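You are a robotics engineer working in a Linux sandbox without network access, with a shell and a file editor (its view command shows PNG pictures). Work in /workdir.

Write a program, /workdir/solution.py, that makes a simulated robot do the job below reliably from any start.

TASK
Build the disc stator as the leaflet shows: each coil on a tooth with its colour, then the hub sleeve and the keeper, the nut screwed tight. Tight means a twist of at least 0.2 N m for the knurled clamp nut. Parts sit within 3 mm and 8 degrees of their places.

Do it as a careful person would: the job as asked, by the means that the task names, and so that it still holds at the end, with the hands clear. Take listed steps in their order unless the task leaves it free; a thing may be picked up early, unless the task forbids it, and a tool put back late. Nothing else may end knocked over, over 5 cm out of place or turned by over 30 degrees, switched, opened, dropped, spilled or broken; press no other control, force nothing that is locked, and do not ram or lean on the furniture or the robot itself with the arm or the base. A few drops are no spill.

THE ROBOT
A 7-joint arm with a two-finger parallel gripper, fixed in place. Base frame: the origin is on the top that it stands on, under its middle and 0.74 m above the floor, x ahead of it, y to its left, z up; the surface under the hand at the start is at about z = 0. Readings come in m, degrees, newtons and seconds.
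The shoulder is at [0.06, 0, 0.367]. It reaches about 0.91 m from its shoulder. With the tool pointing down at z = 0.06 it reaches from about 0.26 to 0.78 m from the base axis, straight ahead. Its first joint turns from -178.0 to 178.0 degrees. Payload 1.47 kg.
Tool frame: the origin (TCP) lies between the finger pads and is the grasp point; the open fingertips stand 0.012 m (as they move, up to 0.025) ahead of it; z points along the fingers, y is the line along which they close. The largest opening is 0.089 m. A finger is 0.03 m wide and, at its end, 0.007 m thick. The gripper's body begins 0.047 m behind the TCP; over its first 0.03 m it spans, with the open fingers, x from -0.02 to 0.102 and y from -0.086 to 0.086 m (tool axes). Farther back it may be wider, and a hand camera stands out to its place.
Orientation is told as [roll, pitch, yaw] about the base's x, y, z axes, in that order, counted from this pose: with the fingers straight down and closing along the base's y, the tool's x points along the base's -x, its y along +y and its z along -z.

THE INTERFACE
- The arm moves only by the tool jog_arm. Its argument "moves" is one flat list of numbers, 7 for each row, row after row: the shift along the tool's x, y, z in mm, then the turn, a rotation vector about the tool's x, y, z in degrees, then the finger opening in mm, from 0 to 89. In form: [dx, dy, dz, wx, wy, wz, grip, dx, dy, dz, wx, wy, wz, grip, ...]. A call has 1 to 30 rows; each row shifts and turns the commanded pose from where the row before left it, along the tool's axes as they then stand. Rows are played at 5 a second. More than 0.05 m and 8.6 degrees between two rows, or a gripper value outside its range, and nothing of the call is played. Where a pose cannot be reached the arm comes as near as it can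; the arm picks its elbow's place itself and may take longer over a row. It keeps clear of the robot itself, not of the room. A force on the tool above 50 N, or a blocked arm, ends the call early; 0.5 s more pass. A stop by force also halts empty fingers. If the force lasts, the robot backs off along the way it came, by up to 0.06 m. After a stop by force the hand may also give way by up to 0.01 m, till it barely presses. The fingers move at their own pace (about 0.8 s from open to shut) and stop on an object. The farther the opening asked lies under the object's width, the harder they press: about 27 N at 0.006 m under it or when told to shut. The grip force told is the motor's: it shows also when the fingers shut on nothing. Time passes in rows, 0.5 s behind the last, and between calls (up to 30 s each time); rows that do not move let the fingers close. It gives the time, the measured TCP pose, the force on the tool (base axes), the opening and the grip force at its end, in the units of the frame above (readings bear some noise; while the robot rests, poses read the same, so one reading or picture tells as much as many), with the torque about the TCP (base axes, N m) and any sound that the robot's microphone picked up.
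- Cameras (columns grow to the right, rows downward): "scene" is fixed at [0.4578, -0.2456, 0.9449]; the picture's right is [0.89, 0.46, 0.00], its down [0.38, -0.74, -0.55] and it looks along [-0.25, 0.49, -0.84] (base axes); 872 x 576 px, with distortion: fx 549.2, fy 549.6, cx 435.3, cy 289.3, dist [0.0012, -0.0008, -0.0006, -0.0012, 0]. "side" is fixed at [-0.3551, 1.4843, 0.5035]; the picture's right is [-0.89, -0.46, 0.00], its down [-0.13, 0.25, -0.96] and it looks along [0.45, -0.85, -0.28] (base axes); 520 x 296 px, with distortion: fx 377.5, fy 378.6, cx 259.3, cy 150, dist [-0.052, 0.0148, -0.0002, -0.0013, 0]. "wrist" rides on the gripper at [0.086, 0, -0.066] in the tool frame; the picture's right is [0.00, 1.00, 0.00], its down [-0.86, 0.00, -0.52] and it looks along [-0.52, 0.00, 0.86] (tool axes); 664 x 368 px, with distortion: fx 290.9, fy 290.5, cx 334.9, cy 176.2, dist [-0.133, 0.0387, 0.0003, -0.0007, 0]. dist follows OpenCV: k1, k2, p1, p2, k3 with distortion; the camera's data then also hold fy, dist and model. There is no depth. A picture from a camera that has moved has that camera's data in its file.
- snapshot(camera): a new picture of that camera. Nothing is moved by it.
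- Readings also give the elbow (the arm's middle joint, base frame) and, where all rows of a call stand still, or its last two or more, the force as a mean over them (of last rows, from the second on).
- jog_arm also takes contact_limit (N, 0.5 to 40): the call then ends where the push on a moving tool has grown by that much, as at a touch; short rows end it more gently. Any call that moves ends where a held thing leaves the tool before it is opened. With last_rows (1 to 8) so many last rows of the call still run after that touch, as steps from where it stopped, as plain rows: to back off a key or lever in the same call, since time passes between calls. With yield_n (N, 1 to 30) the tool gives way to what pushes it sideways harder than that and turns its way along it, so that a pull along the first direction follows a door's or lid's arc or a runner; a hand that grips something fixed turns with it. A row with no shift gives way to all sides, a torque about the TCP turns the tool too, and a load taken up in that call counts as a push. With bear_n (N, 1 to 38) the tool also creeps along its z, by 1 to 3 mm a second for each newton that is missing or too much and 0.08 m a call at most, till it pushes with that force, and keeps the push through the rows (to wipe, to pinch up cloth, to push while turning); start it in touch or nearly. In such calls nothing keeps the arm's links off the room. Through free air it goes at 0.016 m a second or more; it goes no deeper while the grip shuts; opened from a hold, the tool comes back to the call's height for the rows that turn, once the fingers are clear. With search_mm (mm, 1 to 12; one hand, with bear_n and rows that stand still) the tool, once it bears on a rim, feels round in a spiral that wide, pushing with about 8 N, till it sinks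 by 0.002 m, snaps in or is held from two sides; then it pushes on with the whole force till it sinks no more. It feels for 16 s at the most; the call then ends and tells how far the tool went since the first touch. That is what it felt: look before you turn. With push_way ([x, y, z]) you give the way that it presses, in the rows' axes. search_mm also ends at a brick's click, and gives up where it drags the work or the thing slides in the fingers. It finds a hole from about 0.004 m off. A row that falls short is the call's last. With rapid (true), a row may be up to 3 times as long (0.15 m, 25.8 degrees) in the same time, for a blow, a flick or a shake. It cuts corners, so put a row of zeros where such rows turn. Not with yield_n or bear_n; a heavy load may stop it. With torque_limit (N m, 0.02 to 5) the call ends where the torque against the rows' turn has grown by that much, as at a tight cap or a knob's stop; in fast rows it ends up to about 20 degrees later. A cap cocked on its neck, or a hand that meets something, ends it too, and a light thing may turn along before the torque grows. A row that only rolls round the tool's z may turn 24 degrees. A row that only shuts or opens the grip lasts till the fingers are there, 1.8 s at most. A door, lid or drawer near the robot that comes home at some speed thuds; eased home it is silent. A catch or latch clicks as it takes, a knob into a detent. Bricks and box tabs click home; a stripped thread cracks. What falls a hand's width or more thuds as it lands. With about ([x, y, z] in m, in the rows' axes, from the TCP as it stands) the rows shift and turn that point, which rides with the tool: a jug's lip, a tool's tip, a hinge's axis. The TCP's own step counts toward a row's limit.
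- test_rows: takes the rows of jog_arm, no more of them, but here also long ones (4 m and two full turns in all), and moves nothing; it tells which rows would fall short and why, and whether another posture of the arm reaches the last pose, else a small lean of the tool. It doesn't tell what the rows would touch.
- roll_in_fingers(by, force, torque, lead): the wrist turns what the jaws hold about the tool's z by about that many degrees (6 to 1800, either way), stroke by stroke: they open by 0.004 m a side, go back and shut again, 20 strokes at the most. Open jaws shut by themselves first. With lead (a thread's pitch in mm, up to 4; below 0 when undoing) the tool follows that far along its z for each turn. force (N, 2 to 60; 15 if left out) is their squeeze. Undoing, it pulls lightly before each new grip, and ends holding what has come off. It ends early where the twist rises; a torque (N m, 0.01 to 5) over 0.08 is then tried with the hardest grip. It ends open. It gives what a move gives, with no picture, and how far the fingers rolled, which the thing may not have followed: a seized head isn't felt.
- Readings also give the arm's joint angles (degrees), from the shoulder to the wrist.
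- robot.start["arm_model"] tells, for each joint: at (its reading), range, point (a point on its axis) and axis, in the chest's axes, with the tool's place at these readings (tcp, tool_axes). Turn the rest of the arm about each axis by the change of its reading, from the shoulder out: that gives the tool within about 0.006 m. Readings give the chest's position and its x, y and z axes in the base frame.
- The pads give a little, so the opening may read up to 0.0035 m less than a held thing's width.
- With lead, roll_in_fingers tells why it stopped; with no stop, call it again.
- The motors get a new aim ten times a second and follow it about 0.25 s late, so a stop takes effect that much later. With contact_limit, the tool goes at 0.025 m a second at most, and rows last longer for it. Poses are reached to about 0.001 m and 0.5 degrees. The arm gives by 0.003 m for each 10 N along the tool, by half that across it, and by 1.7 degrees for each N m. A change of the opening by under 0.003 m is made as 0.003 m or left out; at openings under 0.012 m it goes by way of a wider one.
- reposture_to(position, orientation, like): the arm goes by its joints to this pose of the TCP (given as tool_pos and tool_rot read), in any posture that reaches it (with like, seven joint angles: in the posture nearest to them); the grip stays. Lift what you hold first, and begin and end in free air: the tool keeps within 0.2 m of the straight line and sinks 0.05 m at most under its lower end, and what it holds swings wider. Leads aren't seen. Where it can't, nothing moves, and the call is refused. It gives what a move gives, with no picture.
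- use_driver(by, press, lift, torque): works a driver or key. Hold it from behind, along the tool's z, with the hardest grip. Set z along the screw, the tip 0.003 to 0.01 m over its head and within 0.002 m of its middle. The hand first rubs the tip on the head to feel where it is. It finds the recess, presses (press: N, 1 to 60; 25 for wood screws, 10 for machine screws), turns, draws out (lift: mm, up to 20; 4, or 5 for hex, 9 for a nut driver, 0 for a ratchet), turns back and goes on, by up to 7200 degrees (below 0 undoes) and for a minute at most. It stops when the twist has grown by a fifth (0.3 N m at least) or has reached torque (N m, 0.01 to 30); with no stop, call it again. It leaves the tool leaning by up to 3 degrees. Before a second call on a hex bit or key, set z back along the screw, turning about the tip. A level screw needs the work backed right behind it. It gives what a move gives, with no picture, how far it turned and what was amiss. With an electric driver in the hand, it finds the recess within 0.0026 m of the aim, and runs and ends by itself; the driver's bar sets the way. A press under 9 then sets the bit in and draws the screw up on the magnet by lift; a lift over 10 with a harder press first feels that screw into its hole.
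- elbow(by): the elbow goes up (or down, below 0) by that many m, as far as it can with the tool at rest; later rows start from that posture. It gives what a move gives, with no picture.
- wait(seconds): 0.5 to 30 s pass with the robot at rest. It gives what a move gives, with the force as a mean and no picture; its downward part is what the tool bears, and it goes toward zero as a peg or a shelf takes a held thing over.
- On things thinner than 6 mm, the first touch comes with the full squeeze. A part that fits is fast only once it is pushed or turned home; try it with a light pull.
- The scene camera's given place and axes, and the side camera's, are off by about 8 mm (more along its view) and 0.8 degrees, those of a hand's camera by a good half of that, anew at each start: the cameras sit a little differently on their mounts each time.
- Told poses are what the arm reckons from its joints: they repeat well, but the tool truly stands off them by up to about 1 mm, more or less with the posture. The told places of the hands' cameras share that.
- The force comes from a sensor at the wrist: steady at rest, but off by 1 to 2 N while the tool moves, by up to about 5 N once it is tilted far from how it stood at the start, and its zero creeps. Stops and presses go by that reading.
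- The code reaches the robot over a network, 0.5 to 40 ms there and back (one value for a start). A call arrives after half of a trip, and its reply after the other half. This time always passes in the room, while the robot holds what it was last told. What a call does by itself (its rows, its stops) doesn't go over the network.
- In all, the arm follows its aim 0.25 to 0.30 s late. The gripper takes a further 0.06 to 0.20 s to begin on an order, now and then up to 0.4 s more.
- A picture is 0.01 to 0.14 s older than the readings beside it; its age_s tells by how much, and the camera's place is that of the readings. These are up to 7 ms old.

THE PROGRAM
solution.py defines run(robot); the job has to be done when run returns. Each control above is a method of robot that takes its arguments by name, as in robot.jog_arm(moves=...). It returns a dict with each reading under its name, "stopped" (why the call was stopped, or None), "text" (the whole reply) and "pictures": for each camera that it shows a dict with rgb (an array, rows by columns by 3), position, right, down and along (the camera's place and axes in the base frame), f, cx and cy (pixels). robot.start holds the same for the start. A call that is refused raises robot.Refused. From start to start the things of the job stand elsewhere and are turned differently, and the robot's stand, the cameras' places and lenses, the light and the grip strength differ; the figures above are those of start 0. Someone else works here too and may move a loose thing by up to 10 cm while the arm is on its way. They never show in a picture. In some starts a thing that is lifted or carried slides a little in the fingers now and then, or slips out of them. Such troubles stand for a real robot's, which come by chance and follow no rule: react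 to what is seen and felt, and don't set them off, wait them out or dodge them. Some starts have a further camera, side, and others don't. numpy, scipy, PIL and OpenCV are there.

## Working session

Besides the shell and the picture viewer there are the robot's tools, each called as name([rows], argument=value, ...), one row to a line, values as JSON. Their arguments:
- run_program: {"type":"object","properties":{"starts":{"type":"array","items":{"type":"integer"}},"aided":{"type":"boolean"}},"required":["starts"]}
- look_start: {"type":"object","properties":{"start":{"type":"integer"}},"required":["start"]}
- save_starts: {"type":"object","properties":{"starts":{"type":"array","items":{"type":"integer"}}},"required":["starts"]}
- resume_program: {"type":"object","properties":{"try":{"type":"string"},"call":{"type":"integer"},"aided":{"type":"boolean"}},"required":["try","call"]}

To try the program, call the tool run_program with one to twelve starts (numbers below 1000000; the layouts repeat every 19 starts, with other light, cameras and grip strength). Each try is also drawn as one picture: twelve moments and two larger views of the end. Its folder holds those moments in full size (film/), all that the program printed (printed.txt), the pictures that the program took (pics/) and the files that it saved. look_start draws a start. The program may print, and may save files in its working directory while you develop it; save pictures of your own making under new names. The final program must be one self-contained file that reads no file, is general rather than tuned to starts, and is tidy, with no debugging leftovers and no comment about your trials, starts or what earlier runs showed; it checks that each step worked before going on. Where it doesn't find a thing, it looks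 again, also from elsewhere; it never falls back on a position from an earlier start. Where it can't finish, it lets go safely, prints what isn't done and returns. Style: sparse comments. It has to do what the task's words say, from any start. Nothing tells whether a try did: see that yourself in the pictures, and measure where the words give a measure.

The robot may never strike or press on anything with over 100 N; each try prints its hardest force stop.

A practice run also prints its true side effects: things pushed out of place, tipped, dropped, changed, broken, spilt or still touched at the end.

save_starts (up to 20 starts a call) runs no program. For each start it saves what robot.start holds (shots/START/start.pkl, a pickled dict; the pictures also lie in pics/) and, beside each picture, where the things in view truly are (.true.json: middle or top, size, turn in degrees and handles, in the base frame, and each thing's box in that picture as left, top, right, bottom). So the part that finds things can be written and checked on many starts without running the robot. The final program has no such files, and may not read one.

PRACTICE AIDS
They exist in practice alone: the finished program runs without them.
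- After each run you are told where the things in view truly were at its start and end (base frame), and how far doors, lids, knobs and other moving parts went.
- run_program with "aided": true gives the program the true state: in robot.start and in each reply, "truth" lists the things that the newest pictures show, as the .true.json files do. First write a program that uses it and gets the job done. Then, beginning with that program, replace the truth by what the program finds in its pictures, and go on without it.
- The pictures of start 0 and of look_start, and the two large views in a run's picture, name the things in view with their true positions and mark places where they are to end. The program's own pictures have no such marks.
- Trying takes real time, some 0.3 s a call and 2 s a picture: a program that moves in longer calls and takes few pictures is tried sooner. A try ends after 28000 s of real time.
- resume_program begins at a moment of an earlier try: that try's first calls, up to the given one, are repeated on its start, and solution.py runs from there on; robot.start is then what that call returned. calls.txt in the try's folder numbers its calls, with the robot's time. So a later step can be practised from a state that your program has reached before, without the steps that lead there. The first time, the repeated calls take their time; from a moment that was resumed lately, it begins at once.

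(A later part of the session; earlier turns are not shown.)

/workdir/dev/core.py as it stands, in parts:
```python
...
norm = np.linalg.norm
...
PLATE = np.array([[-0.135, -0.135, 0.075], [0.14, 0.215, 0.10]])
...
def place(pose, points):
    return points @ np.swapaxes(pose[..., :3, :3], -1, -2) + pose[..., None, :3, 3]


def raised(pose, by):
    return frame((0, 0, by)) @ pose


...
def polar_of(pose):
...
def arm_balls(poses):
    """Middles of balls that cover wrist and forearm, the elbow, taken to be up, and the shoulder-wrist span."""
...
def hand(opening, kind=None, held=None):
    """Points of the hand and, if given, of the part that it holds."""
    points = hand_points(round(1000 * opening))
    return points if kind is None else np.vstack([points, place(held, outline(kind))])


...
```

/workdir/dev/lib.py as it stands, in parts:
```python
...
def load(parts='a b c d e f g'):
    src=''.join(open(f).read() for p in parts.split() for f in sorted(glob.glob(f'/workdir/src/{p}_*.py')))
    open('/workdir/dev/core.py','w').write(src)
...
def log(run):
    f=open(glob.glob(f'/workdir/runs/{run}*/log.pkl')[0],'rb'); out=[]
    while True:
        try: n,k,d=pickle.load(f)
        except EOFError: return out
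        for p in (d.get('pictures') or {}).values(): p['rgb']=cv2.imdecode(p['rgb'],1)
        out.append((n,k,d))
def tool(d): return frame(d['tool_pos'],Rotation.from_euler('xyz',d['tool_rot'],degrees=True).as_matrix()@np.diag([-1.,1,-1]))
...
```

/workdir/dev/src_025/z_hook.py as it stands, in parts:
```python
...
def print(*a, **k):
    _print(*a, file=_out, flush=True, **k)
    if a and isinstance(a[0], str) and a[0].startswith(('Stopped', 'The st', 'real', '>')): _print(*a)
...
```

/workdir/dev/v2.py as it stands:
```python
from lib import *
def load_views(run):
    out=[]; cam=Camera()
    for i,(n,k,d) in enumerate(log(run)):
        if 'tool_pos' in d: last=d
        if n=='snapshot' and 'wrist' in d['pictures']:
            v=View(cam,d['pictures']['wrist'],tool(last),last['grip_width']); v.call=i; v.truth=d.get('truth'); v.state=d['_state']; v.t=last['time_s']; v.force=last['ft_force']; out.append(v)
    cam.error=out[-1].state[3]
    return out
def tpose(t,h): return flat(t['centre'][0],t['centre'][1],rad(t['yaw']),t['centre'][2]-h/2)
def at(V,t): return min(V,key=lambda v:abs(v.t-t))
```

```bash
cd /workdir/dev; cat > x36.py <<'E'
from v2 import *
import re
poses,meta,free=pickle.load(open('/tmp/166c.pkl','rb')); out=pickle.load(open('/workdir/runs/027_start166/out.pkl','rb'))
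def parts(P):
    H=hand(0.0); pts=place(P,H); outside=np.maximum(PLATE[0]-pts,pts-PLATE[1]); d=norm(np.maximum(outside,0),axis=1)+np.minimum(outside.max(1),0)
    col=np.hypot(pts[:,0]-0.06,pts[:,1])-0.068
    f=H[:,2]>-0.046
    return d[f].min(),d[~f].min(),col[f].min(),col[~f].min()
print(sum(o is None for o in out),len(out))
rows=[]
for p,m,f,o in zip(poses,meta,free,out):
    a=np.minimum(parts(p),parts(raised(p,0.015))); b=arm_balls(p[None])
    rows.append((o is None,np.round(np.degrees(polar_of(p)[3:])),np.round(a*1000),round(f*1000),np.round(b[2][0],3),(o or '')[:14],'body' in (o or '')))
for r in sorted(rows,key=lambda r:r[1][0]): 
    if r[0] or np.random.rand()<0.3: print(*r)
E
python3 x36.py
```

```text
62 226
False [-115.   -1.   46.] [11.  1. 24.  2.] 1 0.199 row 1, 2, 3 (r False
False [-110.   -5.   49.] [11.  2. 24. 14.] 2 0.216 row 1, 2, 3 (r False
True [-108.  -13.   56.] [24. 18. 39. 30.] 2 0.268  False
False [-103.   -5.   45.] [12.  3. 27. 16.] 3 0.205 row 1, 2, 3 (r False
False [-74.  -9.  56.] [16.  7. 29. 19.] 7 0.257 row 2, 3 (row  True
False [-66.  -8.  57.] [15.  6. 27. 18.] 6 0.256 row 2, 3 (row  True
False [-51.  -8.  57.] [16.  8. 31. 21.] 4 0.259 row 2, 3 (row  True
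False [-26.   0.  56.] [17.  8. 38. 26.] 3 0.244 row 2, 3 (row  True
False [-23.   1.  56.] [19.  9. 37. 25.] 5 0.244 row 2 (row 2:  True
True [-22.   2.  57.] [23. 13. 41. 29.] 4 0.248  False
False [-17.   3.  47.] [14.  4. 39. 23.] 3 0.202 row 2, 3 (row  True
False [-16.   1.  45.] [12.  3. 36. 20.] 3 0.191 row 2, 3 (row  True
True [-12.   9.  56.] [19.  6. 39. 21.] 6 0.235  False
False [-9.  1. 46.] [18. 11. 44. 24.] 2 0.202 row 2 (row 2:  True
False [-9.  5. 43.] [11.  3. 36. 11.] 3 0.18 row 2, 3 (row  True
True [-6.  5. 48.] [20.  5. 41. 18.] 5 0.203  False
True [-5.  3. 43.] [19. 11. 45. 18.] 6 0.184  False
True [-5.  8. 51.] [21.  6. 44. 19.] 6 0.215  False
True [-4.  7. 55.] [24. 11. 47. 25.] 4 0.236  False
True [-3.  8. 53.] [18.  2. 40. 16.] 2 0.222  False
True [-2.  0. 51.] [23. 13. 46. 26.] 7 0.223  False
True [-2.  5. 38.] [20. 12. 50. 16.] 1 0.166  False
True [-1.  6. 42.] [23. 13. 52. 20.] 2 0.182  False
True [-1.  2. 46.] [25. 17. 52. 26.] 2 0.205  False
True [ 0.  7. 55.] [22.  7. 45. 21.] 6 0.233  False
True [ 1.  7. 52.] [22.  8. 47. 20.] 5 0.222  False
False [ 2. -9. 47.] [ 9. 15. 28. 21.] 4 0.215 row 2, 3 (row  True
True [ 2.  2. 46.] [22. 14. 48. 22.] 6 0.201  False
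False [ 3. -9. 56.] [ 5. 11. 21. 24.] 2 0.252 row 2, 3 (row  True
True [ 3.  7. 52.] [27.  6. 47. 19.] 4 0.22  False
True [ 6.  9. 50.] [25.  4. 46. 14.] 4 0.208  False
False [11. -8. 48.] [ 4. 11. 24. 19.] 2 0.213 row 2, 3 (row  True
False [ 12. -10.  45.] [ 4. 11. 22. 19.] 2 0.205 row 2, 3 (row  True
False [15. -5. 41.] [ 4.  5. 25. 10.] 4 0.179 row 2, 3 (row  True
True [19. -8. 48.] [11. 12. 29. 25.] 11 0.214  False
False [23. -6. 44.] [ 5.  9. 25. 16.] 5 0.193 row 2, 3 (row  True
False [23. -3. 45.] [ 3.  4. 25. 13.] 3 0.192 row 2, 3 (row  True
False [24.  1. 43.] [ 7.  4. 27. 10.] 4 0.177 row 2, 3 (row  True
True [ 24. -13.  50.] [14. 22. 30. 36.] 3 0.235  False
True [24. -9. 50.] [11. 15. 29. 29.] 3 0.224  False
True [25. -9. 41.] [12. 20. 31. 24.] 6 0.191  False
True [26. -8. 49.] [ 9. 13. 27. 25.] 3 0.218  False
True [26. -5. 46.] [ 9. 10. 27. 20.] 9 0.203  False
False [26.  1. 35.] [ 2.  9. 26.  4.] 2 0.148 row 2, 3 (row  True
True [28. -6. 57.] [ 9.  5. 21. 24.] 5 0.246  False
False [28.  1. 43.] [ 8.  7. 29. 12.] 7 0.179 row 2, 3 (row  True
True [29. -2. 49.] [12.  6. 28. 19.] 6 0.208  False
False [30.  2. 44.] [ 1.  2. 17.  2.] 1 0.176 row 2, 3 (row  True
True [31. -3. 51.] [ 8.  6. 24. 18.] 6 0.215  False
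True [ 31. -12.  51.] [15. 23. 32. 35.] 5 0.24  False
True [31. -7. 57.] [14. 13. 28. 30.] 11 0.252  False
True [31. -8. 40.] [ 8. 17. 28. 18.] 5 0.183  False
True [32. -4. 57.] [11.  7. 24. 24.] 7 0.247  False
True [33. -8. 46.] [ 9. 15. 26. 21.] 8 0.204  False
False [34. -1. 36.] [ 9. 10. 26.  6.] 6 0.154 row 2, 3 (row  True
True [ 35. -12.  43.] [13. 18. 30. 27.] 5 0.206  False
True [39. -8. 51.] [13. 14. 28. 25.] 10 0.228  False
False [39. -0. 50.] [12. 10. 25. 15.] 10 0.209 row 2, 3 (row  True
True [40. -5. 45.] [10. 12. 29. 19.] 2 0.198  False
True [40. -7. 49.] [14. 14. 31. 26.] 8 0.221  False
True [40. -2. 57.] [17. 12. 30. 25.] 12 0.245  False
True [ 41. -11.  56.] [12. 15. 28. 26.] 1 0.254  False
True [42. -5. 56.] [12. 11. 24. 19.] 11 0.242  False
True [43. -8. 46.] [ 8.  7. 25. 19.] 7 0.203  False
True [44. -2. 52.] [10. 10. 26. 18.] 10 0.22  False
True [44. -7. 49.] [15. 15. 34. 27.] 4 0.222  False
True [ 45. -14.  48.] [16. 18. 35. 30.] 4 0.234  False
True [48. -5. 53.] [16. 12. 32. 24.] 9 0.233  False
True [48. -7. 45.] [16. 14. 35. 26.] 3 0.206  False
True [48. -6. 49.] [ 8.  5. 25. 17.] 5 0.215  False
False [49.  7. 53.] [10.  3. 21.  8.] 3 0.213 row 2, 3 (row  True
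True [50. -8. 52.] [15.  9. 30. 22.] 9 0.234  False
True [51. -6. 47.] [14. 12. 33. 24.] 1 0.211  False
True [52. -3. 46.] [ 8.  2. 23. 14.] 2 0.198  False
True [53. -6. 49.] [10.  6. 26. 18.] 6 0.216  False
True [54. -6. 38.] [11.  7. 29. 19.] 2 0.177  False
True [55. -6. 54.] [17. 11. 32. 23.] 6 0.242  False
True [55. -2. 47.] [12.  3. 25. 16.] 3 0.204  False
True [56. -8. 49.] [12.  8. 28. 20.] 6 0.223  False
True [ 56. -12.  46.] [12. 10. 30. 22.] 3 0.22  False
True [57.  2. 57.] [12.  5. 23. 14.] 5 0.242  False
True [ 57. -11.  57.] [16. 12. 32. 24.] 7 0.262  False
True [60. -3. 49.] [13.  4. 26. 16.] 4 0.213  False
True [ 60. -11.  51.] [12.  8. 29. 20.] 6 0.238  False
True [62. -3. 38.] [11.  1. 25. 14.] 1 0.169  False
True [62. -8. 53.] [13.  8. 29. 20.] 4 0.24  False
True [64. -6. 56.] [18.  9. 30. 21.] 4 0.249  False
False [65. -1. 55.] [12.  2. 24. 14.] 2 0.235 row 2 (row 2:  True
True [66. -7. 56.] [18. 10. 31. 22.] 4 0.253  False
False [67. -7. 47.] [13.  4. 26. 16.] 4 0.215 row 2 (row 2:  True
False [71. -1. 58.] [14.  4. 27. 16.] 4 0.251 row 2 (row 2:  True
False [71. -5. 57.] [12.  3. 25. 15.] 3 0.25 row 2, 3 (row  True
False [ 79. -19.  48.] [ 8.  5. 25. 18.] 4 0.241 row 2, 3 (row  True
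False [ 80. -13.  49.] [13.  6. 28. 19.] 3 0.235 row 2, 3 (row  True
False [ 85. -12.  51.] [13.  5. 28. 19.] 3 0.24 row 2, 3 (row  True
False [102. -14.  53.] [13.  5. 26. 18.] 5 0.249 row 2, 3 (row  True
False [122.  -6.  57.] [16.  8. 30. 20.] 5 0.255 row 2, 3 (row  True
False [130.  -4.  56.] [ 9.  1. 26. 15.] 1 0.247 row 2, 3 (row  True
False [132.  -9.  53.] [20. 12. 37. 26.] 2 0.249 row 2, 3 (row  True
False [134. -34.  31.] [22. 24. 26. 40.] 5 0.251 row 2, 3 (row  True
False [138. -10.  30.] [ 1.  1. 30. 18.] 1 0.161 row 2, 3 (row  True
False [139. -25.  22.] [12.  9. 26. 28.] 5 0.191 row 2, 3 (row  True
False [139. -40.  41.] [23. 30. 24. 48.] 7 0.297 row 2, 3 (row  True
False [139. -29.  31.] [12. 10. 18. 26.] 10 0.222 row 2, 3 (row  True
False [141.  -9.  50.] [20. 10. 38. 27.] 2 0.233 row 2, 3 (row  True
False [143.  -5.  51.] [11.  2. 29. 18.] 2 0.228 row 2, 3 (row  True
False [143.   1.  52.] [12.  2. 32. 19.] 2 0.224 row 2, 3 (row  True
False [144. -27.  29.] [11. 10. 22. 29.] 5 0.213 row 2, 3 (row  True
False [145.  -1.  58.] [13.  4. 30. 18.] 4 0.251 row 2, 3 (row  True
False [147. -15.  51.] [22.  4. 42. 35.] 1 0.255 row 2, 3 (row  True
False [149. -23.  24.] [11.  9. 28. 23.] 2 0.19 row 2, 3 (row  True
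```

```bash
cd /workdir; grep -n -v "^  held\|^  in h\|seated q\|^  grip\|  elbow" runs/026_start1018/dev.txt | cut -c1-190 | sed -n 1,110p
```

```text
1:cwd /workdir/runs/026_start1018
8:  straighten [-34.   0.  15. 110.  -0.  70.   0.] [-34.   0.  15. 110.  -0.  70.   0.] 
10:  straighten [ 11.  -1.  53. 110.   0.  70.   0.] [ 11.  -1.  53. 110.   0.  70.  -0.] 
11:  straighten [ 14.   0.  55. 110.   0.  71.   0.] [ 14.  -0.  55. 110.   1.  70.  -1.] 
15:cal 9 [ 0.6 -1.8 -2.   1.5 -6.6  6.6] 0.18 [0.2303 0.3475 0.5227] rybrybryb
16:[('sle', 0.95), ('kee', 0.94), ('blu', 0.91), ('nut', 0.9), ('yel', 0.85), ('blu', 0.83), ('red', 0.83), ('yel', 0.83), ('blu', 0.82), ('red', 0.8), ('yel', 0.77), ('red', 0.57)] True
18:  straighten [  2.  -0.  11. 110.   0.  70.  -0.] [  2.   0.  11. 110.  -0.  70.   0.] 
19: pick red [0.495 0.102] 0/0.0 w 0.042 J7 -21.3 t 112.1
23: pick red [-0.211  0.389] 0/0.0 w 0.042 J7 -51.6 t 134.4
27:  felt h 0.4 [-3.5, 3.3, 5.8]  168.2
30: pick red [0.188 0.177] 16/1.3 w 0.0464 J7 -156.8 t 183.5
36:  felt h 13.2 [-0.1, 0.4, 0.5] stopped in row 2: it sank and bears again, or is h 203.8
39: pick yellow [0.049 0.317] 0/0.0 w 0.042 J7 21.3 t 214.6
40:  TROUBLE the yellow part slipped out of the fingers 215.8
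41:  search yellow [0.05 0.32 0.02] 0
42: pick yellow [0.03  0.322] 0/0.0 w 0.042 J7 34.5 t 222.2
43:  TROUBLE the yellow part slipped out of the fingers 223.8
44:  search yellow [0.04 0.32 0.02] 0
46: pick yellow [0.03  0.322] 0/0.0 w 0.042 J7 40.6 t 231.2
47:> DROP yellow r 0.115 [] 236.2
48:  TROUBLE the yellow part slipped out of the fingers 236.2
49:  search yellow [0.17 0.25 0.02] 0
50: pick yellow [0.124 0.264] 0/0.0 w 0.042 J7 29.0 t 242.6
54: pick yellow [0.561 0.486] 0/0.0 w 0.042 J7 -17.4 t 259.6
59: pick yellow [-0.078  0.367] 0/0.0 w 0.042 J7 -1.4 t 282.7
64: pick blue [0.282 0.184] 0/0.0 w 0.042 J7 -3.5 t 304.5
68: pick blue [0.456 0.394] 0/0.0 w 0.042 J7 59.4 t 320.8
72: pick blue [0.048 0.419] 0/0.0 w 0.042 J7 -15.1 t 339.1
76: pick sleeve [0.469 0.179] 0/0.0 w 0.0279 J7 -0.4 t 359.0
77:> DROP sleeve r 0.001 [([0.241, 0.326, 0.026], 90)] 364.8
78:  TROUBLE the sleeve part slipped out of the fingers 364.8
79:  search sleeve [0.23 0.35 0.02] 1
80:  search sleeve [0.23 0.35 0.02] 1
81:  search sleeve [0.23 0.35 0.02] 1
82:  rough 0.89 [0.244 0.325 0.028] 82
83:  search sleeve [0.24 0.32 0.03] 1
84:  search sleeve [0.24 0.32 0.03] 1
85:  search sleeve [0.24 0.32 0.03] 1
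86:> fallen sleeve 0.94 [0.242 0.325 0.026] 90 391.1
88:> drag [0.246 0.333 0.062] [ 0.069 -0.04   0.   ] [  1.  15. -16.] 18.9 0.0052 [-0.4, -0.2, 1.8]
89:  TROUBLE the sleeve part offers no grip 410.7
91:  straighten [ 76.  -0. -27. 110.   0.  70.  -0.] [ 76.  -0. -27. 110.   0.  70.  -0.] 
92:  search sleeve [0.31 0.29 0.02] 1
94:  search sleeve [0.31 0.29 0.02] 1
96:  search sleeve [0.31 0.29 0.02] 1
97:  rough 0.94 [0.241 0.325 0.026] 85
99:  search sleeve [0.24 0.32 0.03] 1
101:  search sleeve [0.24 0.32 0.03] 1
103:  search sleeve [0.24 0.32 0.03] 1
104:> fallen sleeve 0.89 [0.242 0.325 0.027] 90 448.8
106: pick sleeve [0.246 0.316] 90/3.4 w 0.0275 J7 -64.5 t 464.9
108:  search sleeve [0.38 0.34 0.02] 1
110:  search sleeve [0.38 0.34 0.02] 1
111:  search sleeve [0.38 0.34 0.02] 1
112:  rough 0.90 [0.354 0.349 0.026] 46
114:  search sleeve [0.35 0.35 0.03] 1
116:  search sleeve [0.35 0.35 0.03] 1
117:  search sleeve [0.35 0.35 0.03] 1
118:> fallen sleeve 0.72 [0.358 0.37  0.025] 53 506.1
119:  TROUBLE the fingers met something at the sleeve part 518.9
120:  search sleeve [0.36 0.36 0.02] 1
121:  search sleeve [0.36 0.36 0.02] 1
122:  search sleeve [0.36 0.36 0.02] 1
123:  rough 0.92 [0.355 0.346 0.021] 42
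124:  search sleeve [0.35 0.35 0.02] 1
125:  search sleeve [0.35 0.35 0.02] 1
126:  search sleeve [0.35 0.35 0.02] 1
127:> fallen sleeve 0.71 [0.358 0.371 0.025] 50 544.1
129:  TROUBLE the fingers met something at the sleeve part 557.5
130:  search sleeve [0.36 0.36 0.02] 1
132:  search sleeve [0.36 0.36 0.02] 1
133:  search sleeve [0.36 0.36 0.02] 1
134:  rough 0.92 [0.355 0.348 0.023] 41
136:  search sleeve [0.36 0.35 0.02] 1
138:  search sleeve [0.36 0.35 0.02] 1
139:  search sleeve [0.36 0.35 0.02] 1
140:> fallen sleeve 0.71 [0.357 0.371 0.024] 49 586.4
141:  rough 0.90 [0.373 0.47  0.014] 89
143:  search sleeve [0.37 0.47 0.01] 1
145:  search sleeve [0.37 0.47 0.01] 1
146:  search sleeve [0.37 0.47 0.01] 1
147:> fallen sleeve 0.83 [0.373 0.468 0.015] 86 607.5
149: pick sleeve [0.381 0.474] 90/3.2 w 0.0275 J7 0.4 t 619.4
150:  TROUBLE the sleeve part slipped out of the fingers 620.6
151:  search sleeve [0.38 0.45 0.02] 0
152: pick sleeve [0.418 0.492] 0/0.0 w 0.0279 J7 6.9 t 627.2
157:  TROUBLE the keeper part is not where it was 643.5
158: pick keeper [-0.117  0.249] 16/0.6 w 0.0336 J7 30.5 t 649.2
160:  TROUBLE the keeper part slipped out of the fingers 653.5
161:  search keeper [0.12 0.34 0.02] 0
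163: pick keeper [0.107 0.339] 0/0.0 w 0.0336 J7 26.0 t 660.6
164:> DROP keeper r 0.192 [] 663.1
165:  TROUBLE the keeper part slipped out of the fingers 663.1
166:  search keeper [0.11 0.34 0.02] 0
168: pick keeper [0.107 0.343] 0/0.0 w 0.0332 J7 29.8 t 670.5
171:  felt h 0.4 [0.7, 0.0, 0.5] stopped in row 2: it sank and bears again, or is h 686.9
173: pick nut [0.364 0.15 ] 0/0.0 w 0.0275 J7 5.7 t 694.6
174:> DROP nut r 0.034 [] 699.8
175:  TROUBLE the nut part slipped out of the fingers 699.8
176:  search nut [0.32 0.33 0.02] 0
178: pick nut [0.346 0.238] 0/0.0 w 0.0275 J7 6.9 t 707.2
179:> DROP nut r 0.001 [([0.318, 0.329, 0.044], 179)] 712.3
180:  TROUBLE the nut part slipped out of the fingers 712.3
181:  search nut [0.3  0.37 0.02] 1
183:  search nut [0.3  0.37 0.02] 1
185:  search nut [0.3  0.37 0.02] 1
186:  rough 0.83 [0.318 0.327 0.045] 8
188:  search nut [0.32 0.33 0.04] 1
190:  search nut [0.32 0.33 0.04] 1
191:  search nut [0.32 0.33 0.04] 1
```

```bash
cd /workdir/dev; python3 - <<'E' 2>&1 | cut -c1-260
from v2 import *
L=log('026_start1018')
for i,(n,k,d) in enumerate(L):
    if 'tool_pos' in d: last=d
    t=last['time_s']
    if (456<t<482) or (d.get('stopped') and 'force' in d['stopped']):
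        tr=[(x['name'][:6],x['centre'],x.get('tilt')) for x in d.get('truth') or [] if 'disc' in x['name'] or 'sleeve' in x['name']]
        if 'tool_pos' in d: print(i,n[:5],t,d['tool_pos'],np.round(np.degrees(polar_of(tool(d))[3:])),d['grip_width'],d['ft_force'],(d.get('stopped') or '')[:60],tr)
        elif tr: print(i,n,tr)
E
```

```text
92 jog_a 123.3 [0.1796, 0.3771, 0.0437] [12.  0. -0.] 0.042 [-0.2, 0.1, 0.6] stopped in row 8: the force on the tool changed by as much a [('toothe', [0.231, 0.348, 0.029], 0), ('hub sl', [0.472, 0.179, 0.01], 0)]
112 jog_a 149.4 [0.231, 0.2894, 0.064] [59.  0. -0.] 0.042 [0.1, -0.2, -1.0] stopped in row 4: the force on the tool changed by as much a [('toothe', [0.231, 0.348, 0.029], 0), ('hub sl', [0.472, 0.179, 0.01], 0)]
140 jog_a 201.1 [0.2838, 0.3833, 0.0676] [ 50.   9. -10.] 0.0464 [-0.5, -0.2, -0.1] stopped in row 3: the force on the tool changed by as much a [('toothe', [0.23, 0.348, 0.029], 0), ('hub sl', [0.472, 0.179, 0.01], 0)]
202 jog_a 250.3 [0.2675, 0.3016, 0.0432] [16.  0. -0.] 0.042 [-1.4, -0.6, 0.4] stopped in row 8: the force on the tool changed by as much a [('toothe', [0.23, 0.348, 0.029], 0), ('hub sl', [0.472, 0.179, 0.01], 0)]
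223 jog_a 273.6 [0.1723, 0.3363, 0.0437] [-28.  -0.   0.] 0.042 [0.1, 0.0, 0.3] stopped in row 8: the force on the tool changed by as much a [('toothe', [0.23, 0.348, 0.029], 0), ('hub sl', [0.472, 0.179, 0.01], 0)]
243 jog_a 295.2 [0.249, 0.4045, 0.0476] [86.  0.  0.] 0.042 [-0.2, -0.8, 0.0] stopped in row 8: the force on the tool changed by as much a [('toothe', [0.23, 0.348, 0.029], 0), ('hub sl', [0.472, 0.179, 0.01], 0)]
261 jog_a 311.5 [0.2886, 0.3365, 0.0433] [-24.   0.   0.] 0.042 [-1.0, -1.3, 0.3] stopped in row 8: the force on the tool changed by as much a [('toothe', [0.23, 0.348, 0.029], 0), ('hub sl', [0.472, 0.179, 0.01], 0)]
278 jog_a 329.9 [0.2101, 0.403, 0.0432] [49.  0. -0.] 0.042 [0.2, -0.3, 0.3] stopped in row 8: the force on the tool changed by as much a [('toothe', [0.23, 0.348, 0.029], 0), ('hub sl', [0.472, 0.179, 0.01], 0)]
295 jog_a 349.8 [0.1923, 0.3031, 0.0443] [107.   0.   0.] 0.042 [0.6, -0.1, 0.4] stopped in row 8: the force on the tool changed by as much a [('toothe', [0.23, 0.348, 0.029], 0), ('hub sl', [0.472, 0.179, 0.01], 0)]
334 jog_a 406.2 [0.2458, 0.3334, 0.0671] [  1.  15. -16.] 0.0 [-0.4, -0.2, 1.8] stopped in row 5: the force on the tool changed by as much a [('toothe', [0.23, 0.348, 0.029], 0), ('hub sl', [0.241, 0.326, 0.026], 90)]
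366 jog_a 460.8 [0.2358, 0.3362, 0.1101] [-55.   0.   0.] 0.0323 [0.2, -0.1, 0.2]  [('toothe', [0.23, 0.348, 0.029], 0), ('hub sl', [0.241, 0.326, 0.026], 90)]
367 jog_a 461.5 [0.2369, 0.3348, 0.0781] [-55.   0.   0.] 0.0323 [0.0, 0.3, 0.2]  [('toothe', [0.23, 0.348, 0.029], 0), ('hub sl', [0.241, 0.326, 0.026], 90)]
368 jog_a 462.2 [0.2361, 0.3359, 0.0721] [-55.   0.   0.] 0.0323 [0.5, 0.1, 0.2]  [('toothe', [0.23, 0.348, 0.029], 0), ('hub sl', [0.241, 0.326, 0.026], 90)]
369 jog_a 463.8 [0.2373, 0.3359, 0.0479] [-55.   0.   0.] 0.0323 [0.3, 0.0, 0.1]  [('toothe', [0.23, 0.348, 0.029], 0), ('hub sl', [0.241, 0.326, 0.026], 90)]
370 jog_a 464.9 [0.2368, 0.3351, 0.0479] [-55.   0.   0.] 0.0275 [0.0, -0.1, 0.1]  [('toothe', [0.23, 0.348, 0.029], 0), ('hub sl', [0.242, 0.326, 0.026], 90)]
371 jog_a 465.9 [0.2368, 0.3354, 0.0782] [-55.   0.   0.] 0.0275 [0.4, 0.3, -0.5]  [('toothe', [0.23, 0.348, 0.029], 0), ('hub sl', [0.242, 0.326, 0.056], 90)]
372 test_rows [('toothe', [0.23, 0.348, 0.029], 0), ('hub sl', [0.242, 0.326, 0.056], 90)]
373 jog_a 469.5 [0.3816, 0.3349, 0.0691] [-44.  40.  38.] 0.0275 [-3.2, 0.3, 2.0]  [('toothe', [0.304, 0.367, 0.029], 0), ('hub sl', [0.382, 0.345, 0.05], 52)]
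374 jog_a 470.5 [0.3809, 0.3375, 0.0623] [-45.  40.  38.] 0.0275 [-4.5, -0.4, 1.2] stopped in row 1: the force on the tool passed its limit at  [('toothe', [0.304, 0.368, 0.029], 0), ('hub sl', [0.381, 0.347, 0.048], 74)]
375 jog_a 471.4 [0.381, 0.3374, 0.0623] [-44.  40.  38.] 0.0275 [-4.4, -0.4, 1.3] stopped in row 2: the force on the tool changed by as much a [('toothe', [0.304, 0.368, 0.029], 0), ('hub sl', [0.381, 0.346, 0.048], 74)]
376 jog_a 472.6 [0.381, 0.3374, 0.0623] [-44.  40.  38.] 0.0416 [-4.2, 0.0, 0.5]  [('toothe', [0.304, 0.368, 0.029], 0), ('hub sl', [0.388, 0.349, 0.045], 86)]
377 jog_a 473.3 [0.3809, 0.3376, 0.0918] [-44.  40.  38.] 0.0416 [-4.5, 0.2, 0.3]  [('toothe', [0.304, 0.368, 0.029], 0), ('hub sl', [0.427, 0.414, 0.018], 62)]
378 elbow 475.8 [0.3811, 0.3374, 0.0921] [-44.  41.  38.] 0.0416 [-4.4, 0.2, 0.4]  [('toothe', [0.304, 0.368, 0.029], 0), ('hub sl', [0.373, 0.47, 0.014], 90)]
379 test_rows [('toothe', [0.304, 0.368, 0.029], 0), ('hub sl', [0.373, 0.47, 0.014], 90)]
380 jog_a 478.0 [0.3807, 0.3279, 0.1405] [-46.  -0.   0.] 0.0695 [0.2, 0.2, 0.7]  [('toothe', [0.304, 0.368, 0.029], 0), ('hub sl', [0.373, 0.47, 0.014], 90)]
381 snapshot [('toothe', [0.304, 0.368, 0.029], 0), ('hub sl', [0.373, 0.47, 0.014], 90)]
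382 elbow 479.6 [0.3799, 0.3279, 0.14] [-46.  -0.   0.] 0.0695 [0.5, 0.1, 0.2]  [('toothe', [0.304, 0.368, 0.029], 0), ('hub sl', [0.373, 0.47, 0.014], 90)]
383 test_rows [('toothe', [0.304, 0.368, 0.029], 0), ('hub sl', [0.373, 0.47, 0.014], 90)]
403 jog_a 517.8 [0.3505, 0.3883, 0.0581] [-32. -23. -30.] 0.0416 [2.4, 0.8, 0.4] stopped in row 2: the force on the tool changed by as much a [('toothe', [0.304, 0.368, 0.029], 0), ('hub sl', [0.373, 0.47, 0.014], 90)]
427 jog_a 556.8 [0.3504, 0.3878, 0.0571] [-34. -20. -28.] 0.0416 [1.7, 0.3, 0.7] stopped in row 3: the force on the tool changed by as much a [('toothe', [0.304, 0.368, 0.029], 0), ('hub sl', [0.373, 0.47, 0.014], 90)]
491 jog_a 638.0 [0.3033, 0.3662, 0.0443] [-6. -0.  0.] 0.0279 [0.0, -0.5, 0.3] stopped in row 14: the force on the tool changed by as much  [('toothe', [0.304, 0.368, 0.029], 0), ('hub sl', [0.304, 0.368, 0.022], 0)]
542 jog_a 676.6 [0.3036, 0.3661, 0.0862] [-6.  1. -0.] 0.0332 [0.1, -0.3, -0.4] stopped in row 4: the force on the tool changed by as much a [('toothe', [0.304, 0.368, 0.029], 0), ('hub sl', [0.304, 0.368, 0.022], 0)]
722 jog_a 939.8 [0.1604, 0.3202, 0.0294] [-3. -0. -0.] 0.0275 [0.2, -0.5, 0.4] stopped in row 4: the force on the tool changed by as much a [('toothe', [0.304, 0.368, 0.029], 0), ('hub sl', [0.304, 0.368, 0.022], 0)]
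789 jog_a 1022.0 [0.3036, 0.3659, 0.0869] [-8.  0.  0.] 0.0275 [-0.2, -0.3, 0.4] stopped in row 3: the force on the tool changed by as much a [('toothe', [0.304, 0.368, 0.029], 0), ('hub sl', [0.304, 0.368, 0.022], 0)]
```

```bash
cd /workdir/dev; cat > x37.py <<'E'
from v2 import *
for run in sys.argv[1:]:
  f=open(glob.glob(f'/workdir/runs/{run}*/log.pkl')[0],'rb'); prev=None; i=-1; lastp=None; print(run)
  while True:
    try: n,k,d=pickle.load(f); i+=1
    except EOFError: break
    tr=[x['centre'] for x in d.get('truth') or [] if 'disc' in x['name']]
    if tr and 'tool_pos' in d:
        if prev is not None and norm(np.subtract(tr[0],prev))>0.0025: print('  ',i,n,d['time_s'],prev,'->',tr[0],'tool',lastp,'->',d['tool_pos'],np.round(np.degrees(polar_of(tool(d))[3:])),d['_state'][0],{a:b for a,b in k.items() if a!='moves'},(d['stopped'] or '')[:50])
        prev=tr[0]
    if 'tool_pos' in d: lastp=d['tool_pos']
E
python3 x37.py 026_start1014 026_start1015 026_start1017 026_start1018 026_start1019 026_start167 025_start147 025_start148 025_start156 025_start165 2>&1 | cut -c1-260
```

```text
026_start1014
026_start1015
026_start1017
   367 jog_arm 455.4 [0.161, -0.21, 0.029] -> [0.149, -0.215, 0.029] tool [0.2614, -0.1358, 0.0611] -> [0.1605, -0.2101, 0.0999] [ 4. -0.  0.] keeper {} 
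   998 jog_arm 1426.6 [0.153, -0.213, 0.029] -> [0.152, -0.22, 0.029] tool [0.1486, -0.2146, 0.081] -> [0.1539, -0.2191, 0.0823] [88.  1.  1.] None {'torque_limit': 0.15} 
   1002 jog_arm 1440.6 [0.152, -0.22, 0.029] -> [0.148, -0.22, 0.029] tool [0.1478, -0.2211, 0.0844] -> [0.1504, -0.2168, 0.0832] [54.  0.  0.] None {'torque_limit': 0.15} stopped in row 19: the torque grew by the amount a
026_start1018
   373 jog_arm 469.5 [0.23, 0.348, 0.029] -> [0.304, 0.367, 0.029] tool [0.2368, 0.3354, 0.0782] -> [0.3816, 0.3349, 0.0691] [-44.  40.  38.] sleeve {} 
   805 jog_arm 1064.2 [0.304, 0.367, 0.029] -> [0.315, 0.363, 0.029] tool [0.3109, 0.3622, 0.0823] -> [0.3078, 0.3671, 0.0807] [88.  0. -0.] None {'torque_limit': 0.15} 
   809 jog_arm 1076.9 [0.314, 0.363, 0.029] -> [0.311, 0.359, 0.029] tool [0.3095, 0.3658, 0.0861] -> [0.3144, 0.3569, 0.0859] [87.  0. -1.] None {'torque_limit': 0.15} 
   825 jog_arm 1113.1 [0.312, 0.359, 0.029] -> [0.305, 0.356, 0.029] tool [0.3032, 0.3649, 0.0815] -> [0.3094, 0.3654, 0.0815] [-9.  1. -0.] None {'torque_limit': 0.32} 
   829 jog_arm 1126.1 [0.305, 0.356, 0.029] -> [0.298, 0.356, 0.029] tool [0.2951, 0.3635, 0.0799] -> [0.3036, 0.3668, 0.0801] [-8. -0. -0.] None {'torque_limit': 0.32} 
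   836 jog_arm 1142.5 [0.299, 0.357, 0.029] -> [0.303, 0.361, 0.029] tool [0.2965, 0.3677, 0.0835] -> [0.2963, 0.3658, 0.0819] [-87.  -1.   0.] None {} 
   845 jog_arm 1173.5 [0.301, 0.361, 0.029] -> [0.297, 0.365, 0.029] tool [0.2967, 0.3649, 0.0818] -> [0.3017, 0.3623, 0.0817] [88. -1. -0.] None {'torque_limit': 0.15} 
   848 jog_arm 1181.2 [0.297, 0.365, 0.029] -> [0.299, 0.368, 0.029] tool [0.2997, 0.3711, 0.0821] -> [0.2987, 0.3687, 0.0809] [-88.  -0.   0.] None {} 
   857 jog_arm 1211.8 [0.3, 0.369, 0.029] -> [0.311, 0.372, 0.029] tool [0.3055, 0.3644, 0.0827] -> [0.3056, 0.375, 0.083] [88.  1.  1.] None {'torque_limit': 0.15} 
   860 jog_arm 1219.7 [0.311, 0.372, 0.029] -> [0.309, 0.369, 0.029] tool [0.3111, 0.3635, 0.0854] -> [0.3116, 0.3665, 0.0874] [-88.   1.  -1.] None {} 
   865 jog_arm 1239.2 [0.309, 0.367, 0.029] -> [0.309, 0.363, 0.029] tool [0.3114, 0.3645, 0.0826] -> [0.3059, 0.3651, 0.0818] [88.  0. -0.] None {'torque_limit': 0.15} 
026_start1019
026_start167
025_start147
025_start148
   903 jog_arm 1731.0 [0.35, 0.081, 0.029] -> [0.345, 0.084, 0.029] tool [0.3484, 0.086, 0.0811] -> [0.3461, 0.0803, 0.0811] [88. -0. -0.] None {'torque_limit': 0.15} 
   907 jog_arm 1745.2 [0.345, 0.084, 0.029] -> [0.345, 0.089, 0.029] tool [0.344, 0.088, 0.0792] -> [0.3459, 0.0852, 0.0785] [88. -0.  0.] None {'torque_limit': 0.15} 
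   915 jog_arm 1771.4 [0.347, 0.089, 0.029] -> [0.359, 0.08, 0.029] tool [0.3487, 0.0814, 0.0839] -> [0.3564, 0.0862, 0.0843] [88.  1.  0.] None {'torque_limit': 0.15} 
   918 jog_arm 1779.1 [0.359, 0.08, 0.029] -> [0.355, 0.08, 0.029] tool [0.3515, 0.0809, 0.0852] -> [0.3533, 0.0819, 0.0865] [-88.   1.  -1.] None {} 
   923 jog_arm 1797.3 [0.353, 0.08, 0.029] -> [0.337, 0.086, 0.029] tool [0.35, 0.088, 0.0805] -> [0.3394, 0.08, 0.0793] [88. -1.  0.] None {'torque_limit': 0.15} 
   926 jog_arm 1805.2 [0.337, 0.086, 0.029] -> [0.348, 0.088, 0.029] tool [0.3443, 0.0893, 0.0788] -> [0.3475, 0.089, 0.0777] [-87.  -1.   1.] None {} 
   935 jog_arm 1834.2 [0.348, 0.088, 0.029] -> [0.353, 0.087, 0.029] tool [0.3494, 0.0814, 0.0817] -> [0.3462, 0.0844, 0.0811] [-8. -0. -0.] None {'torque_limit': 0.15} stopped in row 11: the torque grew by the amount a
025_start156
025_start165
   127 jog_arm 206.6 [0.231, 0.184, 0.029] -> [0.228, 0.184, 0.029] tool [0.231, 0.2422, 0.0655] -> [0.2267, 0.2423, 0.044] [55.  0.  0.] red {'bear_n': 7, 'search_mm': 3, 'push_way': [-0.003490651415223732, -0.001745317732760636, 0.9999923845803576]} 
```

```bash
cd /workdir/dev; cat > x38.py <<'E'
from v2 import *
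run,a,b=sys.argv[1],int(sys.argv[2]),int(sys.argv[3])
f=open(glob.glob(f'/workdir/runs/{run}*/log.pkl')[0],'rb'); i=-1
while i<b:
    try: n,k,d=pickle.load(f); i+=1
    except EOFError: break
    if i>=a and 'tool_pos' in d:
        tr=[(x['centre'],x.get('tilt')) for x in d.get('truth') or [] if 'disc' in x['name'] or sys.argv[4] in x['name']]
        print(i,n[:3],len(k.get('moves',[]))//7,{a[:4]:b for a,b in k.items() if a not in('moves','push_way')},d['time_s'],d['tool_pos'],np.round(np.degrees(polar_of(tool(d))[3:])),d['grip_width'],d['ft_force'],np.round(d['joint angles']).astype(int).tolist(),(d['stopped'] or '')[15:45],tr)
E
python3 x38.py 026_start1018 785 812 nut | cut -c1-300; python3 x38.py 026_start1017 360 369 keeper | cut -c1-300
```

```text
785 jog 2 {} 1018.5 [0.1596, 0.3625, 0.1052] [-7. -0.  0.] 0.0275 [0.2, -0.2, -0.4] [64, 11, 10, 148, -5, 21, -3]  [([0.304, 0.368, 0.029], 0), ([0.16, 0.364, 0.084], 0)]
786 jog 4 {} 1019.8 [0.3037, 0.3683, 0.099] [-6.  0. -0.] 0.0275 [-0.3, 0.5, -0.3] [57, 20, 0, 135, 0, 25, -5]  [([0.304, 0.368, 0.029], 0), ([0.304, 0.37, 0.078], 1)]
788 jog 1 {} 1020.7 [0.3042, 0.3658, 0.092] [-8.  0.  0.] 0.0275 [0.1, -0.2, -0.4] [56, 21, 1, 136, 0, 23, -8]  [([0.304, 0.368, 0.029], 0), ([0.305, 0.367, 0.071], 0)]
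789 jog 3 {'cont': 5} 1022.0 [0.3036, 0.3659, 0.0869] [-8.  0.  0.] 0.0275 [-0.2, -0.3, 0.4] [56, 22, 1, 135, 0, 22, -8] 3: the force on the tool chang [([0.304, 0.368, 0.029], 0), ([0.304, 0.368, 0.065], 0)]
790 jog 5 {} 1023.5 [0.3028, 0.3668, 0.0866] [33.  0.  0.] 0.0275 [-3.3, 0.2, 2.9] [64, 22, -6, 135, 7, 23, 28]  [([0.304, 0.368, 0.029], 0), ([0.304, 0.368, 0.065], 0)]
791 jog 1 {} 1024.2 [0.3028, 0.3668, 0.0867] [33.  0.  0.] 0.0275 [-1.4, 2.9, -4.3] [64, 22, -6, 135, 7, 23, 28]  [([0.304, 0.368, 0.029], 0), ([0.304, 0.368, 0.065], 0)]
792 jog 1 {} 1025.8 [0.3028, 0.3669, 0.0866] [33.  0.  0.] 0.0397 [0.2, -0.3, 0.2] [64, 22, -6, 135, 7, 23, 28]  [([0.304, 0.368, 0.029], 0), ([0.304, 0.368, 0.065], 0)]
793 jog 1 {} 1026.5 [0.3028, 0.3669, 0.0866] [33.  0.  0.] 0.0397 [0.3, -0.1, 0.2] [64, 22, -6, 135, 7, 23, 28]  [([0.304, 0.368, 0.029], 0), ([0.304, 0.368, 0.065], 0)]
795 jog 16 {} 1030.3 [0.3051, 0.366, 0.0839] [-88.   0.  -0.] 0.0397 [0.0, -0.2, 0.4] [36, 24, 18, 134, -18, 24, -75]  [([0.304, 0.368, 0.029], 0), ([0.304, 0.368, 0.065], 0)]
796 jog 1 {} 1031.5 [0.3055, 0.3664, 0.0841] [-88.   0.  -0.] 0.0275 [1.2, 1.3, 0.1] [36, 24, 18, 134, -18, 23, -75]  [([0.304, 0.368, 0.029], 0), ([0.304, 0.368, 0.065], 0)]
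797 jog 22 {'torq': 0.15} 1036.4 [0.3027, 0.3681, 0.0832] [88.  0.  0.] 0.0275 [-3.8, 6.3, 0.1] [75, 24, -17, 134, 18, 24, 75]  [([0.304, 0.367, 0.029], 0), ([0.304, 0.367, 0.065], 0)]
798 jog 1 {} 1037.8 [0.3027, 0.368, 0.0832] [88.  0.  0.] 0.0397 [0.3, 0.0, 0.1] [75, 24, -17, 134, 18, 24, 75]  [([0.304, 0.367, 0.029], 0), ([0.304, 0.367, 0.065], 0)]
799 jog 22 {} 1042.8 [0.3069, 0.3643, 0.0823] [-88.  -0.  -0.] 0.0397 [0.8, -0.1, 0.3] [37, 24, 17, 134, -18, 24, -75]  [([0.304, 0.367, 0.029], 0), ([0.304, 0.367, 0.065], 0)]
800 jog 1 {} 1044.0 [0.3072, 0.3651, 0.0826] [-88.   0.  -0.] 0.0273 [1.5, 1.8, 2.4] [37, 24, 17, 134, -18, 24, -75]  [([0.304, 0.367, 0.029], 0), ([0.304, 0.367, 0.065], 0)]
801 jog 22 {'torq': 0.15} 1049.3 [0.301, 0.3693, 0.0818] [88. -0.  0.] 0.0273 [-7.6, 8.7, 0.1] [75, 24, -16, 134, 18, 24, 75]  [([0.304, 0.367, 0.029], 0), ([0.304, 0.367, 0.064], 0)]
802 jog 1 {} 1051.1 [0.3009, 0.3692, 0.0817] [88. -0.  0.] 0.0397 [0.2, -0.4, 0.2] [75, 24, -16, 134, 18, 24, 75]  [([0.304, 0.367, 0.029], 0), ([0.304, 0.367, 0.064], 0)]
803 jog 22 {} 1056.0 [0.3098, 0.3613, 0.0821] [-89.   0.  -1.] 0.0397 [0.6, -0.4, 0.2] [37, 24, 17, 134, -20, 23, -74]  [([0.304, 0.367, 0.029], 0), ([0.304, 0.367, 0.064], 0)]
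804 jog 1 {} 1057.2 [0.3109, 0.3622, 0.0823] [-88.   0.  -1.] 0.0279 [2.0, 1.8, 0.1] [37, 24, 17, 134, -20, 23, -73]  [([0.304, 0.367, 0.029], 0), ([0.304, 0.367, 0.064], 0)]
805 jog 22 {'torq': 0.15} 1064.2 [0.3078, 0.3671, 0.0807] [88.  0. -0.] 0.0275 [-1.4, 9.4, 0.4] [74, 25, -16, 134, 16, 23, 76]  [([0.315, 0.363, 0.029], 0), ([0.315, 0.363, 0.063], 0)]
806 jog 1 {} 1065.5 [0.3078, 0.3672, 0.0806] [88.  0. -0.] 0.0393 [0.4, -0.4, 0.5] [74, 25, -16, 134, 16, 23, 76]  [([0.315, 0.363, 0.029], 0), ([0.315, 0.363, 0.063], 0)]
807 jog 23 {} 1070.8 [0.3062, 0.3617, 0.0836] [-88.   0.  -1.] 0.0397 [0.8, 0.6, 0.1] [36, 24, 18, 135, -20, 23, -74]  [([0.315, 0.363, 0.029], 0), ([0.315, 0.363, 0.064], 0)]
808 jog 1 {} 1072.0 [0.3095, 0.3658, 0.0861] [-88.   1.  -1.] 0.0275 [5.7, 8.6, -0.2] [36, 24, 18, 134, -20, 23, -74]  [([0.314, 0.363, 0.029], 0), ([0.314, 0.363, 0.064], 0)]
809 jog 22 {'torq': 0.15} 1076.9 [0.3144, 0.3569, 0.0859] [87.  0. -1.] 0.0275 [11.1, -6.8, 4.7] [73, 23, -16, 135, 14, 23, 77]  [([0.311, 0.359, 0.029], 0), ([0.311, 0.359, 0.063], 0)]
810 jog 1 {} 1078.5 [0.3145, 0.3568, 0.0858] [87.  0. -1.] 0.0397 [0.7, -0.1, 0.1] [73, 23, -16, 135, 14, 23, 77]  [([0.311, 0.359, 0.029], 0), ([0.311, 0.359, 0.063], 0)]
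811 jog 23 {} 1083.6 [0.2956, 0.3706, 0.0792] [-87.   0.   0.] 0.0397 [0.4, -0.2, 0.0] [36, 25, 19, 134, -20, 23, -73]  [([0.311, 0.359, 0.029], 0), ([0.311, 0.359, 0.063], 0)]
812 jog 1 {} 1084.8 [0.2886, 0.375, 0.0791] [-87.   0.   1.] 0.0 [-9.5, 7.2, 0.2] [36, 25, 20, 134, -20, 23, -73]  [([0.312, 0.359, 0.029], 0), ([0.312, 0.359, 0.063], 0)]
361 jog 1 {} 448.5 [0.2614, -0.1345, 0.0552] [-49.   0.   0.] 0.0471 [0.1, 0.2, -0.2] [-33, 10, 6, 172, 25, -2, -67]  [([0.161, -0.21, 0.029], 0), ([0.263, -0.136, 0.009], 0)]
362 jog 3 {'cont': 6} 450.1 [0.2618, -0.1354, 0.0304] [-50.   0.  -0.] 0.0471 [0.0, 0.1, 0.0] [-38, 19, 11, 169, 24, -9, -67]  [([0.161, -0.21, 0.029], 0), ([0.263, -0.136, 0.009], 0)]
364 jog 1 {} 451.2 [0.2619, -0.1356, 0.0305] [-50.  -0.  -0.] 0.0336 [0.1, -0.2, 0.0] [-36, 19, 10, 169, 24, -8, -68]  [([0.161, -0.21, 0.029], 0), ([0.263, -0.136, 0.009], 0)]
365 jog 2 {} 452.3 [0.2614, -0.1358, 0.0611] [-50.  -0.  -0.] 0.0336 [0.0, 0.2, -0.7] [-23, 8, -4, 172, 24, 1, -66]  [([0.161, -0.21, 0.029], 0), ([0.263, -0.135, 0.039], 0)]
367 jog 11 {} 455.4 [0.1605, -0.2101, 0.0999] [ 4. -0.  0.] 0.0336 [0.0, 0.7, -1.2] [-32, -10, -42, 175, -28, 14, 22]  [([0.149, -0.215, 0.029], 0), ([0.162, -0.213, 0.078], 9)]
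369 elb 0 {'by': 0.3} 456.4 [0.1606, -0.2102, 0.0997] [ 4. -0.  0.] 0.0336 [-0.1, 0.7, -0.7] [-32, -10, -42, 175, -28, 14, 23]  [([0.149, -0.215, 0.029], 0), ([0.162, -0.213, 0.078], 9)]
```

```bash
cd /workdir/dev; cat > x39.py <<'E'
from v2 import *
for run in sys.argv[1:]:
  f=open(glob.glob(f'/workdir/runs/{run}*/log.pkl')[0],'rb'); i=-1; L=[]
  while True:
    try: n,k,d=pickle.load(f); i+=1
    except EOFError: break
    if 'tool_pos' in d: L.append((i,k,{a:d[a] for a in ('tool_pos','time_s','joint angles','ft_force')}))
  S=[(L[j-2],L[j-1],L[j]) for j in range(len(L)) if 'torque_limit' in L[j][1]]
  if not S: continue
  print(run,'t',S[0][0][2]['time_s'],'call',S[0][0][0],'strokes',len(S),'J',np.round(S[0][1][2]['joint angles']).astype(int).tolist(),np.round(S[0][2][2]['joint angles']).astype(int).tolist())
  print('   roll shift',[round(1000*norm(np.subtract(c[2]['tool_pos'],b[2]['tool_pos'])[:2]),1) for a,b,c in S])
  print('   grip shift',[round(1000*norm(np.subtract(a[2]['tool_pos'],b[2]['tool_pos'])),1) for a,b,c in S])
E
python3 x39.py 026_start1014 026_start1015 026_start1017 026_start1018 026_start1019 026_start167 025_start147 025_start148 025_start156 025_start165 2>&1 | sed 's/np.float64(\([0-9.]*\))/\1/g' | cut -c1-260
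```

```text
026_start1014 t 582.3 call 429 strokes 15 J [46, 24, 19, 134, -19, 24, -74] [83, 24, -14, 134, 15, 24, 77]
   roll shift [2.7, 1.3, 1.8, 1.9, 1.8, 2.2, 1.7, 2.3, 1.3, 1.5, 1.6, 1.2, 1.3, 1.2, 0.3]
   grip shift [1.4, 1.8, 1.5, 1.3, 1.6, 1.3, 0.9, 0.6, 0.7, 0.7, 1.4, 1.5, 1.1, 0.9, 0.5]
026_start1015 t 380.2 call 328 strokes 15 J [-69, 14, 12, 151, -10, 16, -81] [-32, 14, -19, 150, 17, 16, 76]
   roll shift [0.3, 0.4, 0.8, 1.0, 1.4, 3.5, 4.2, 3.9, 3.9, 2.7, 2.7, 1.7, 0.7, 0.4, 0.7]
   grip shift [0.5, 1.0, 0.6, 0.7, 2.3, 2.6, 2.9, 2.2, 2.1, 2.6, 1.9, 2.4, 0.4, 0.1, 0.4]
026_start1017 t 1290.6 call 956 strokes 15 J [75, 3, -138, 175, 12, 7, -96] [48, 4, -106, 174, 27, 8, 70]
   roll shift [2.1, 2.4, 0.6, 0.3, 0.7, 2.5, 3.6, 4.5, 3.5, 0.2, 7.0, 5.0, 0.6, 0.4, 0.4]
   grip shift [0.1, 0.2, 0.6, 0.4, 0.5, 1.5, 2.8, 4.2, 5.8, 6.1, 6.5, 5.2, 4.3, 3.0, 2.7]
026_start1018 t 1030.3 call 795 strokes 21 J [36, 24, 18, 134, -18, 23, -75] [75, 24, -17, 134, 18, 24, 75]
   roll shift [3.3, 7.5, 5.8, 10.2, 5.0, 8.5, 6.2, 9.1, 9.0, 9.0, 7.8, 5.6, 2.1, 3.0, 10.6, 7.2, 5.5, 0.9, 2.1, 2.3, 0.4]
   grip shift [0.6, 0.9, 1.4, 5.8, 3.0, 3.7, 2.0, 6.2, 4.8, 2.5, 4.9, 4.7, 2.9, 6.2, 6.4, 3.6, 5.7, 4.5, 0.6, 0.3, 1.2]
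026_start1019 t 654.0 call 535 strokes 16 J [-11, 13, 5, 152, -5, 16, -84] [25, 15, -25, 151, 22, 17, 71]
   roll shift [1.4, 0.4, 0.8, 0.6, 0.2, 1.4, 0.4, 0.5, 0.1, 0.4, 0.9, 0.1, 0.5, 0.8, 0.9, 0.3]
   grip shift [0.9, 1.1, 0.3, 0.6, 0.1, 1.1, 0.3, 0.6, 0.4, 0.2, 0.6, 0.4, 0.5, 0.4, 0.8, 0.3]
026_start167 t 371.5 call 331 strokes 15 J [-1, 7, 15, 163, -8, 11, -83] [29, 7, -11, 163, 6, 11, 84]
   roll shift [0.3, 0.3, 0.6, 0.4, 0.2, 0.7, 0.4, 0.6, 0.5, 0.5, 0.4, 0.4, 0.3, 0.1, 0.3]
   grip shift [1.2, 1.0, 0.9, 0.1, 0.3, 0.4, 0.1, 0.2, 0.4, 0.2, 0.4, 0.3, 0.2, 0.8, 0.5]
025_start147 t 449.1 call 352 strokes 15 J [-48, 26, 12, 130, -13, 25, -78] [-10, 28, -22, 129, 23, 26, 71]
   roll shift [0.1, 0.1, 0.6, 0.1, 0.4, 0.3, 0.7, 0.3, 0.6, 0.1, 0.5, 0.3, 0.8, 1.2, 0.1]
   grip shift [0.4, 0.3, 0.3, 0.5, 0.3, 0.8, 0.3, 0.2, 0.4, 0.2, 0.1, 0.2, 0.6, 1.3, 0.3]
025_start148 t 1657.2 call 881 strokes 17 J [9, 6, 6, 163, -4, 10, -85] [38, 7, -18, 162, 13, 11, 79]
   roll shift [2.2, 4.2, 3.4, 3.2, 1.6, 6.1, 3.4, 2.8, 9.1, 3.4, 13.3, 1.9, 3.2, 4.4, 5.0, 0.6, 0.6]
   grip shift [0.8, 1.5, 2.1, 1.5, 1.8, 1.9, 6.4, 6.4, 5.8, 2.4, 6.0, 3.4, 4.0, 4.5, 4.3, 2.6, 4.2]
025_start156 t 411.2 call 336 strokes 15 J [3, -3, -24, 175, -8, 7, -82] [-16, -2, -2, 175, 0, 7, 88]
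   roll shift [1.0, 0.5, 0.2, 1.3, 0.7, 0.6, 0.5, 0.6, 0.1, 0.8, 0.1, 0.2, 0.4, 0.0, 0.1]
   grip shift [0.3, 0.5, 0.8, 1.0, 0.1, 0.8, 0.5, 0.4, 0.1, 0.9, 1.0, 0.7, 0.1, 0.5, 0.1]
025_start165 t 536.5 call 406 strokes 15 J [67, 0, -20, 173, 0, 8, -88] [58, 0, -10, 173, 1, 7, 87]
   roll shift [0.1, 0.1, 0.9, 1.3, 0.4, 0.7, 0.8, 0.9, 1.6, 2.8, 1.7, 1.6, 1.2, 1.5, 0.1]
   grip shift [1.3, 0.4, 0.1, 0.2, 0.2, 0.2, 0.1, 0.2, 0.1, 0.2, 1.5, 2.6, 0.4, 0.9, 0.8]
```

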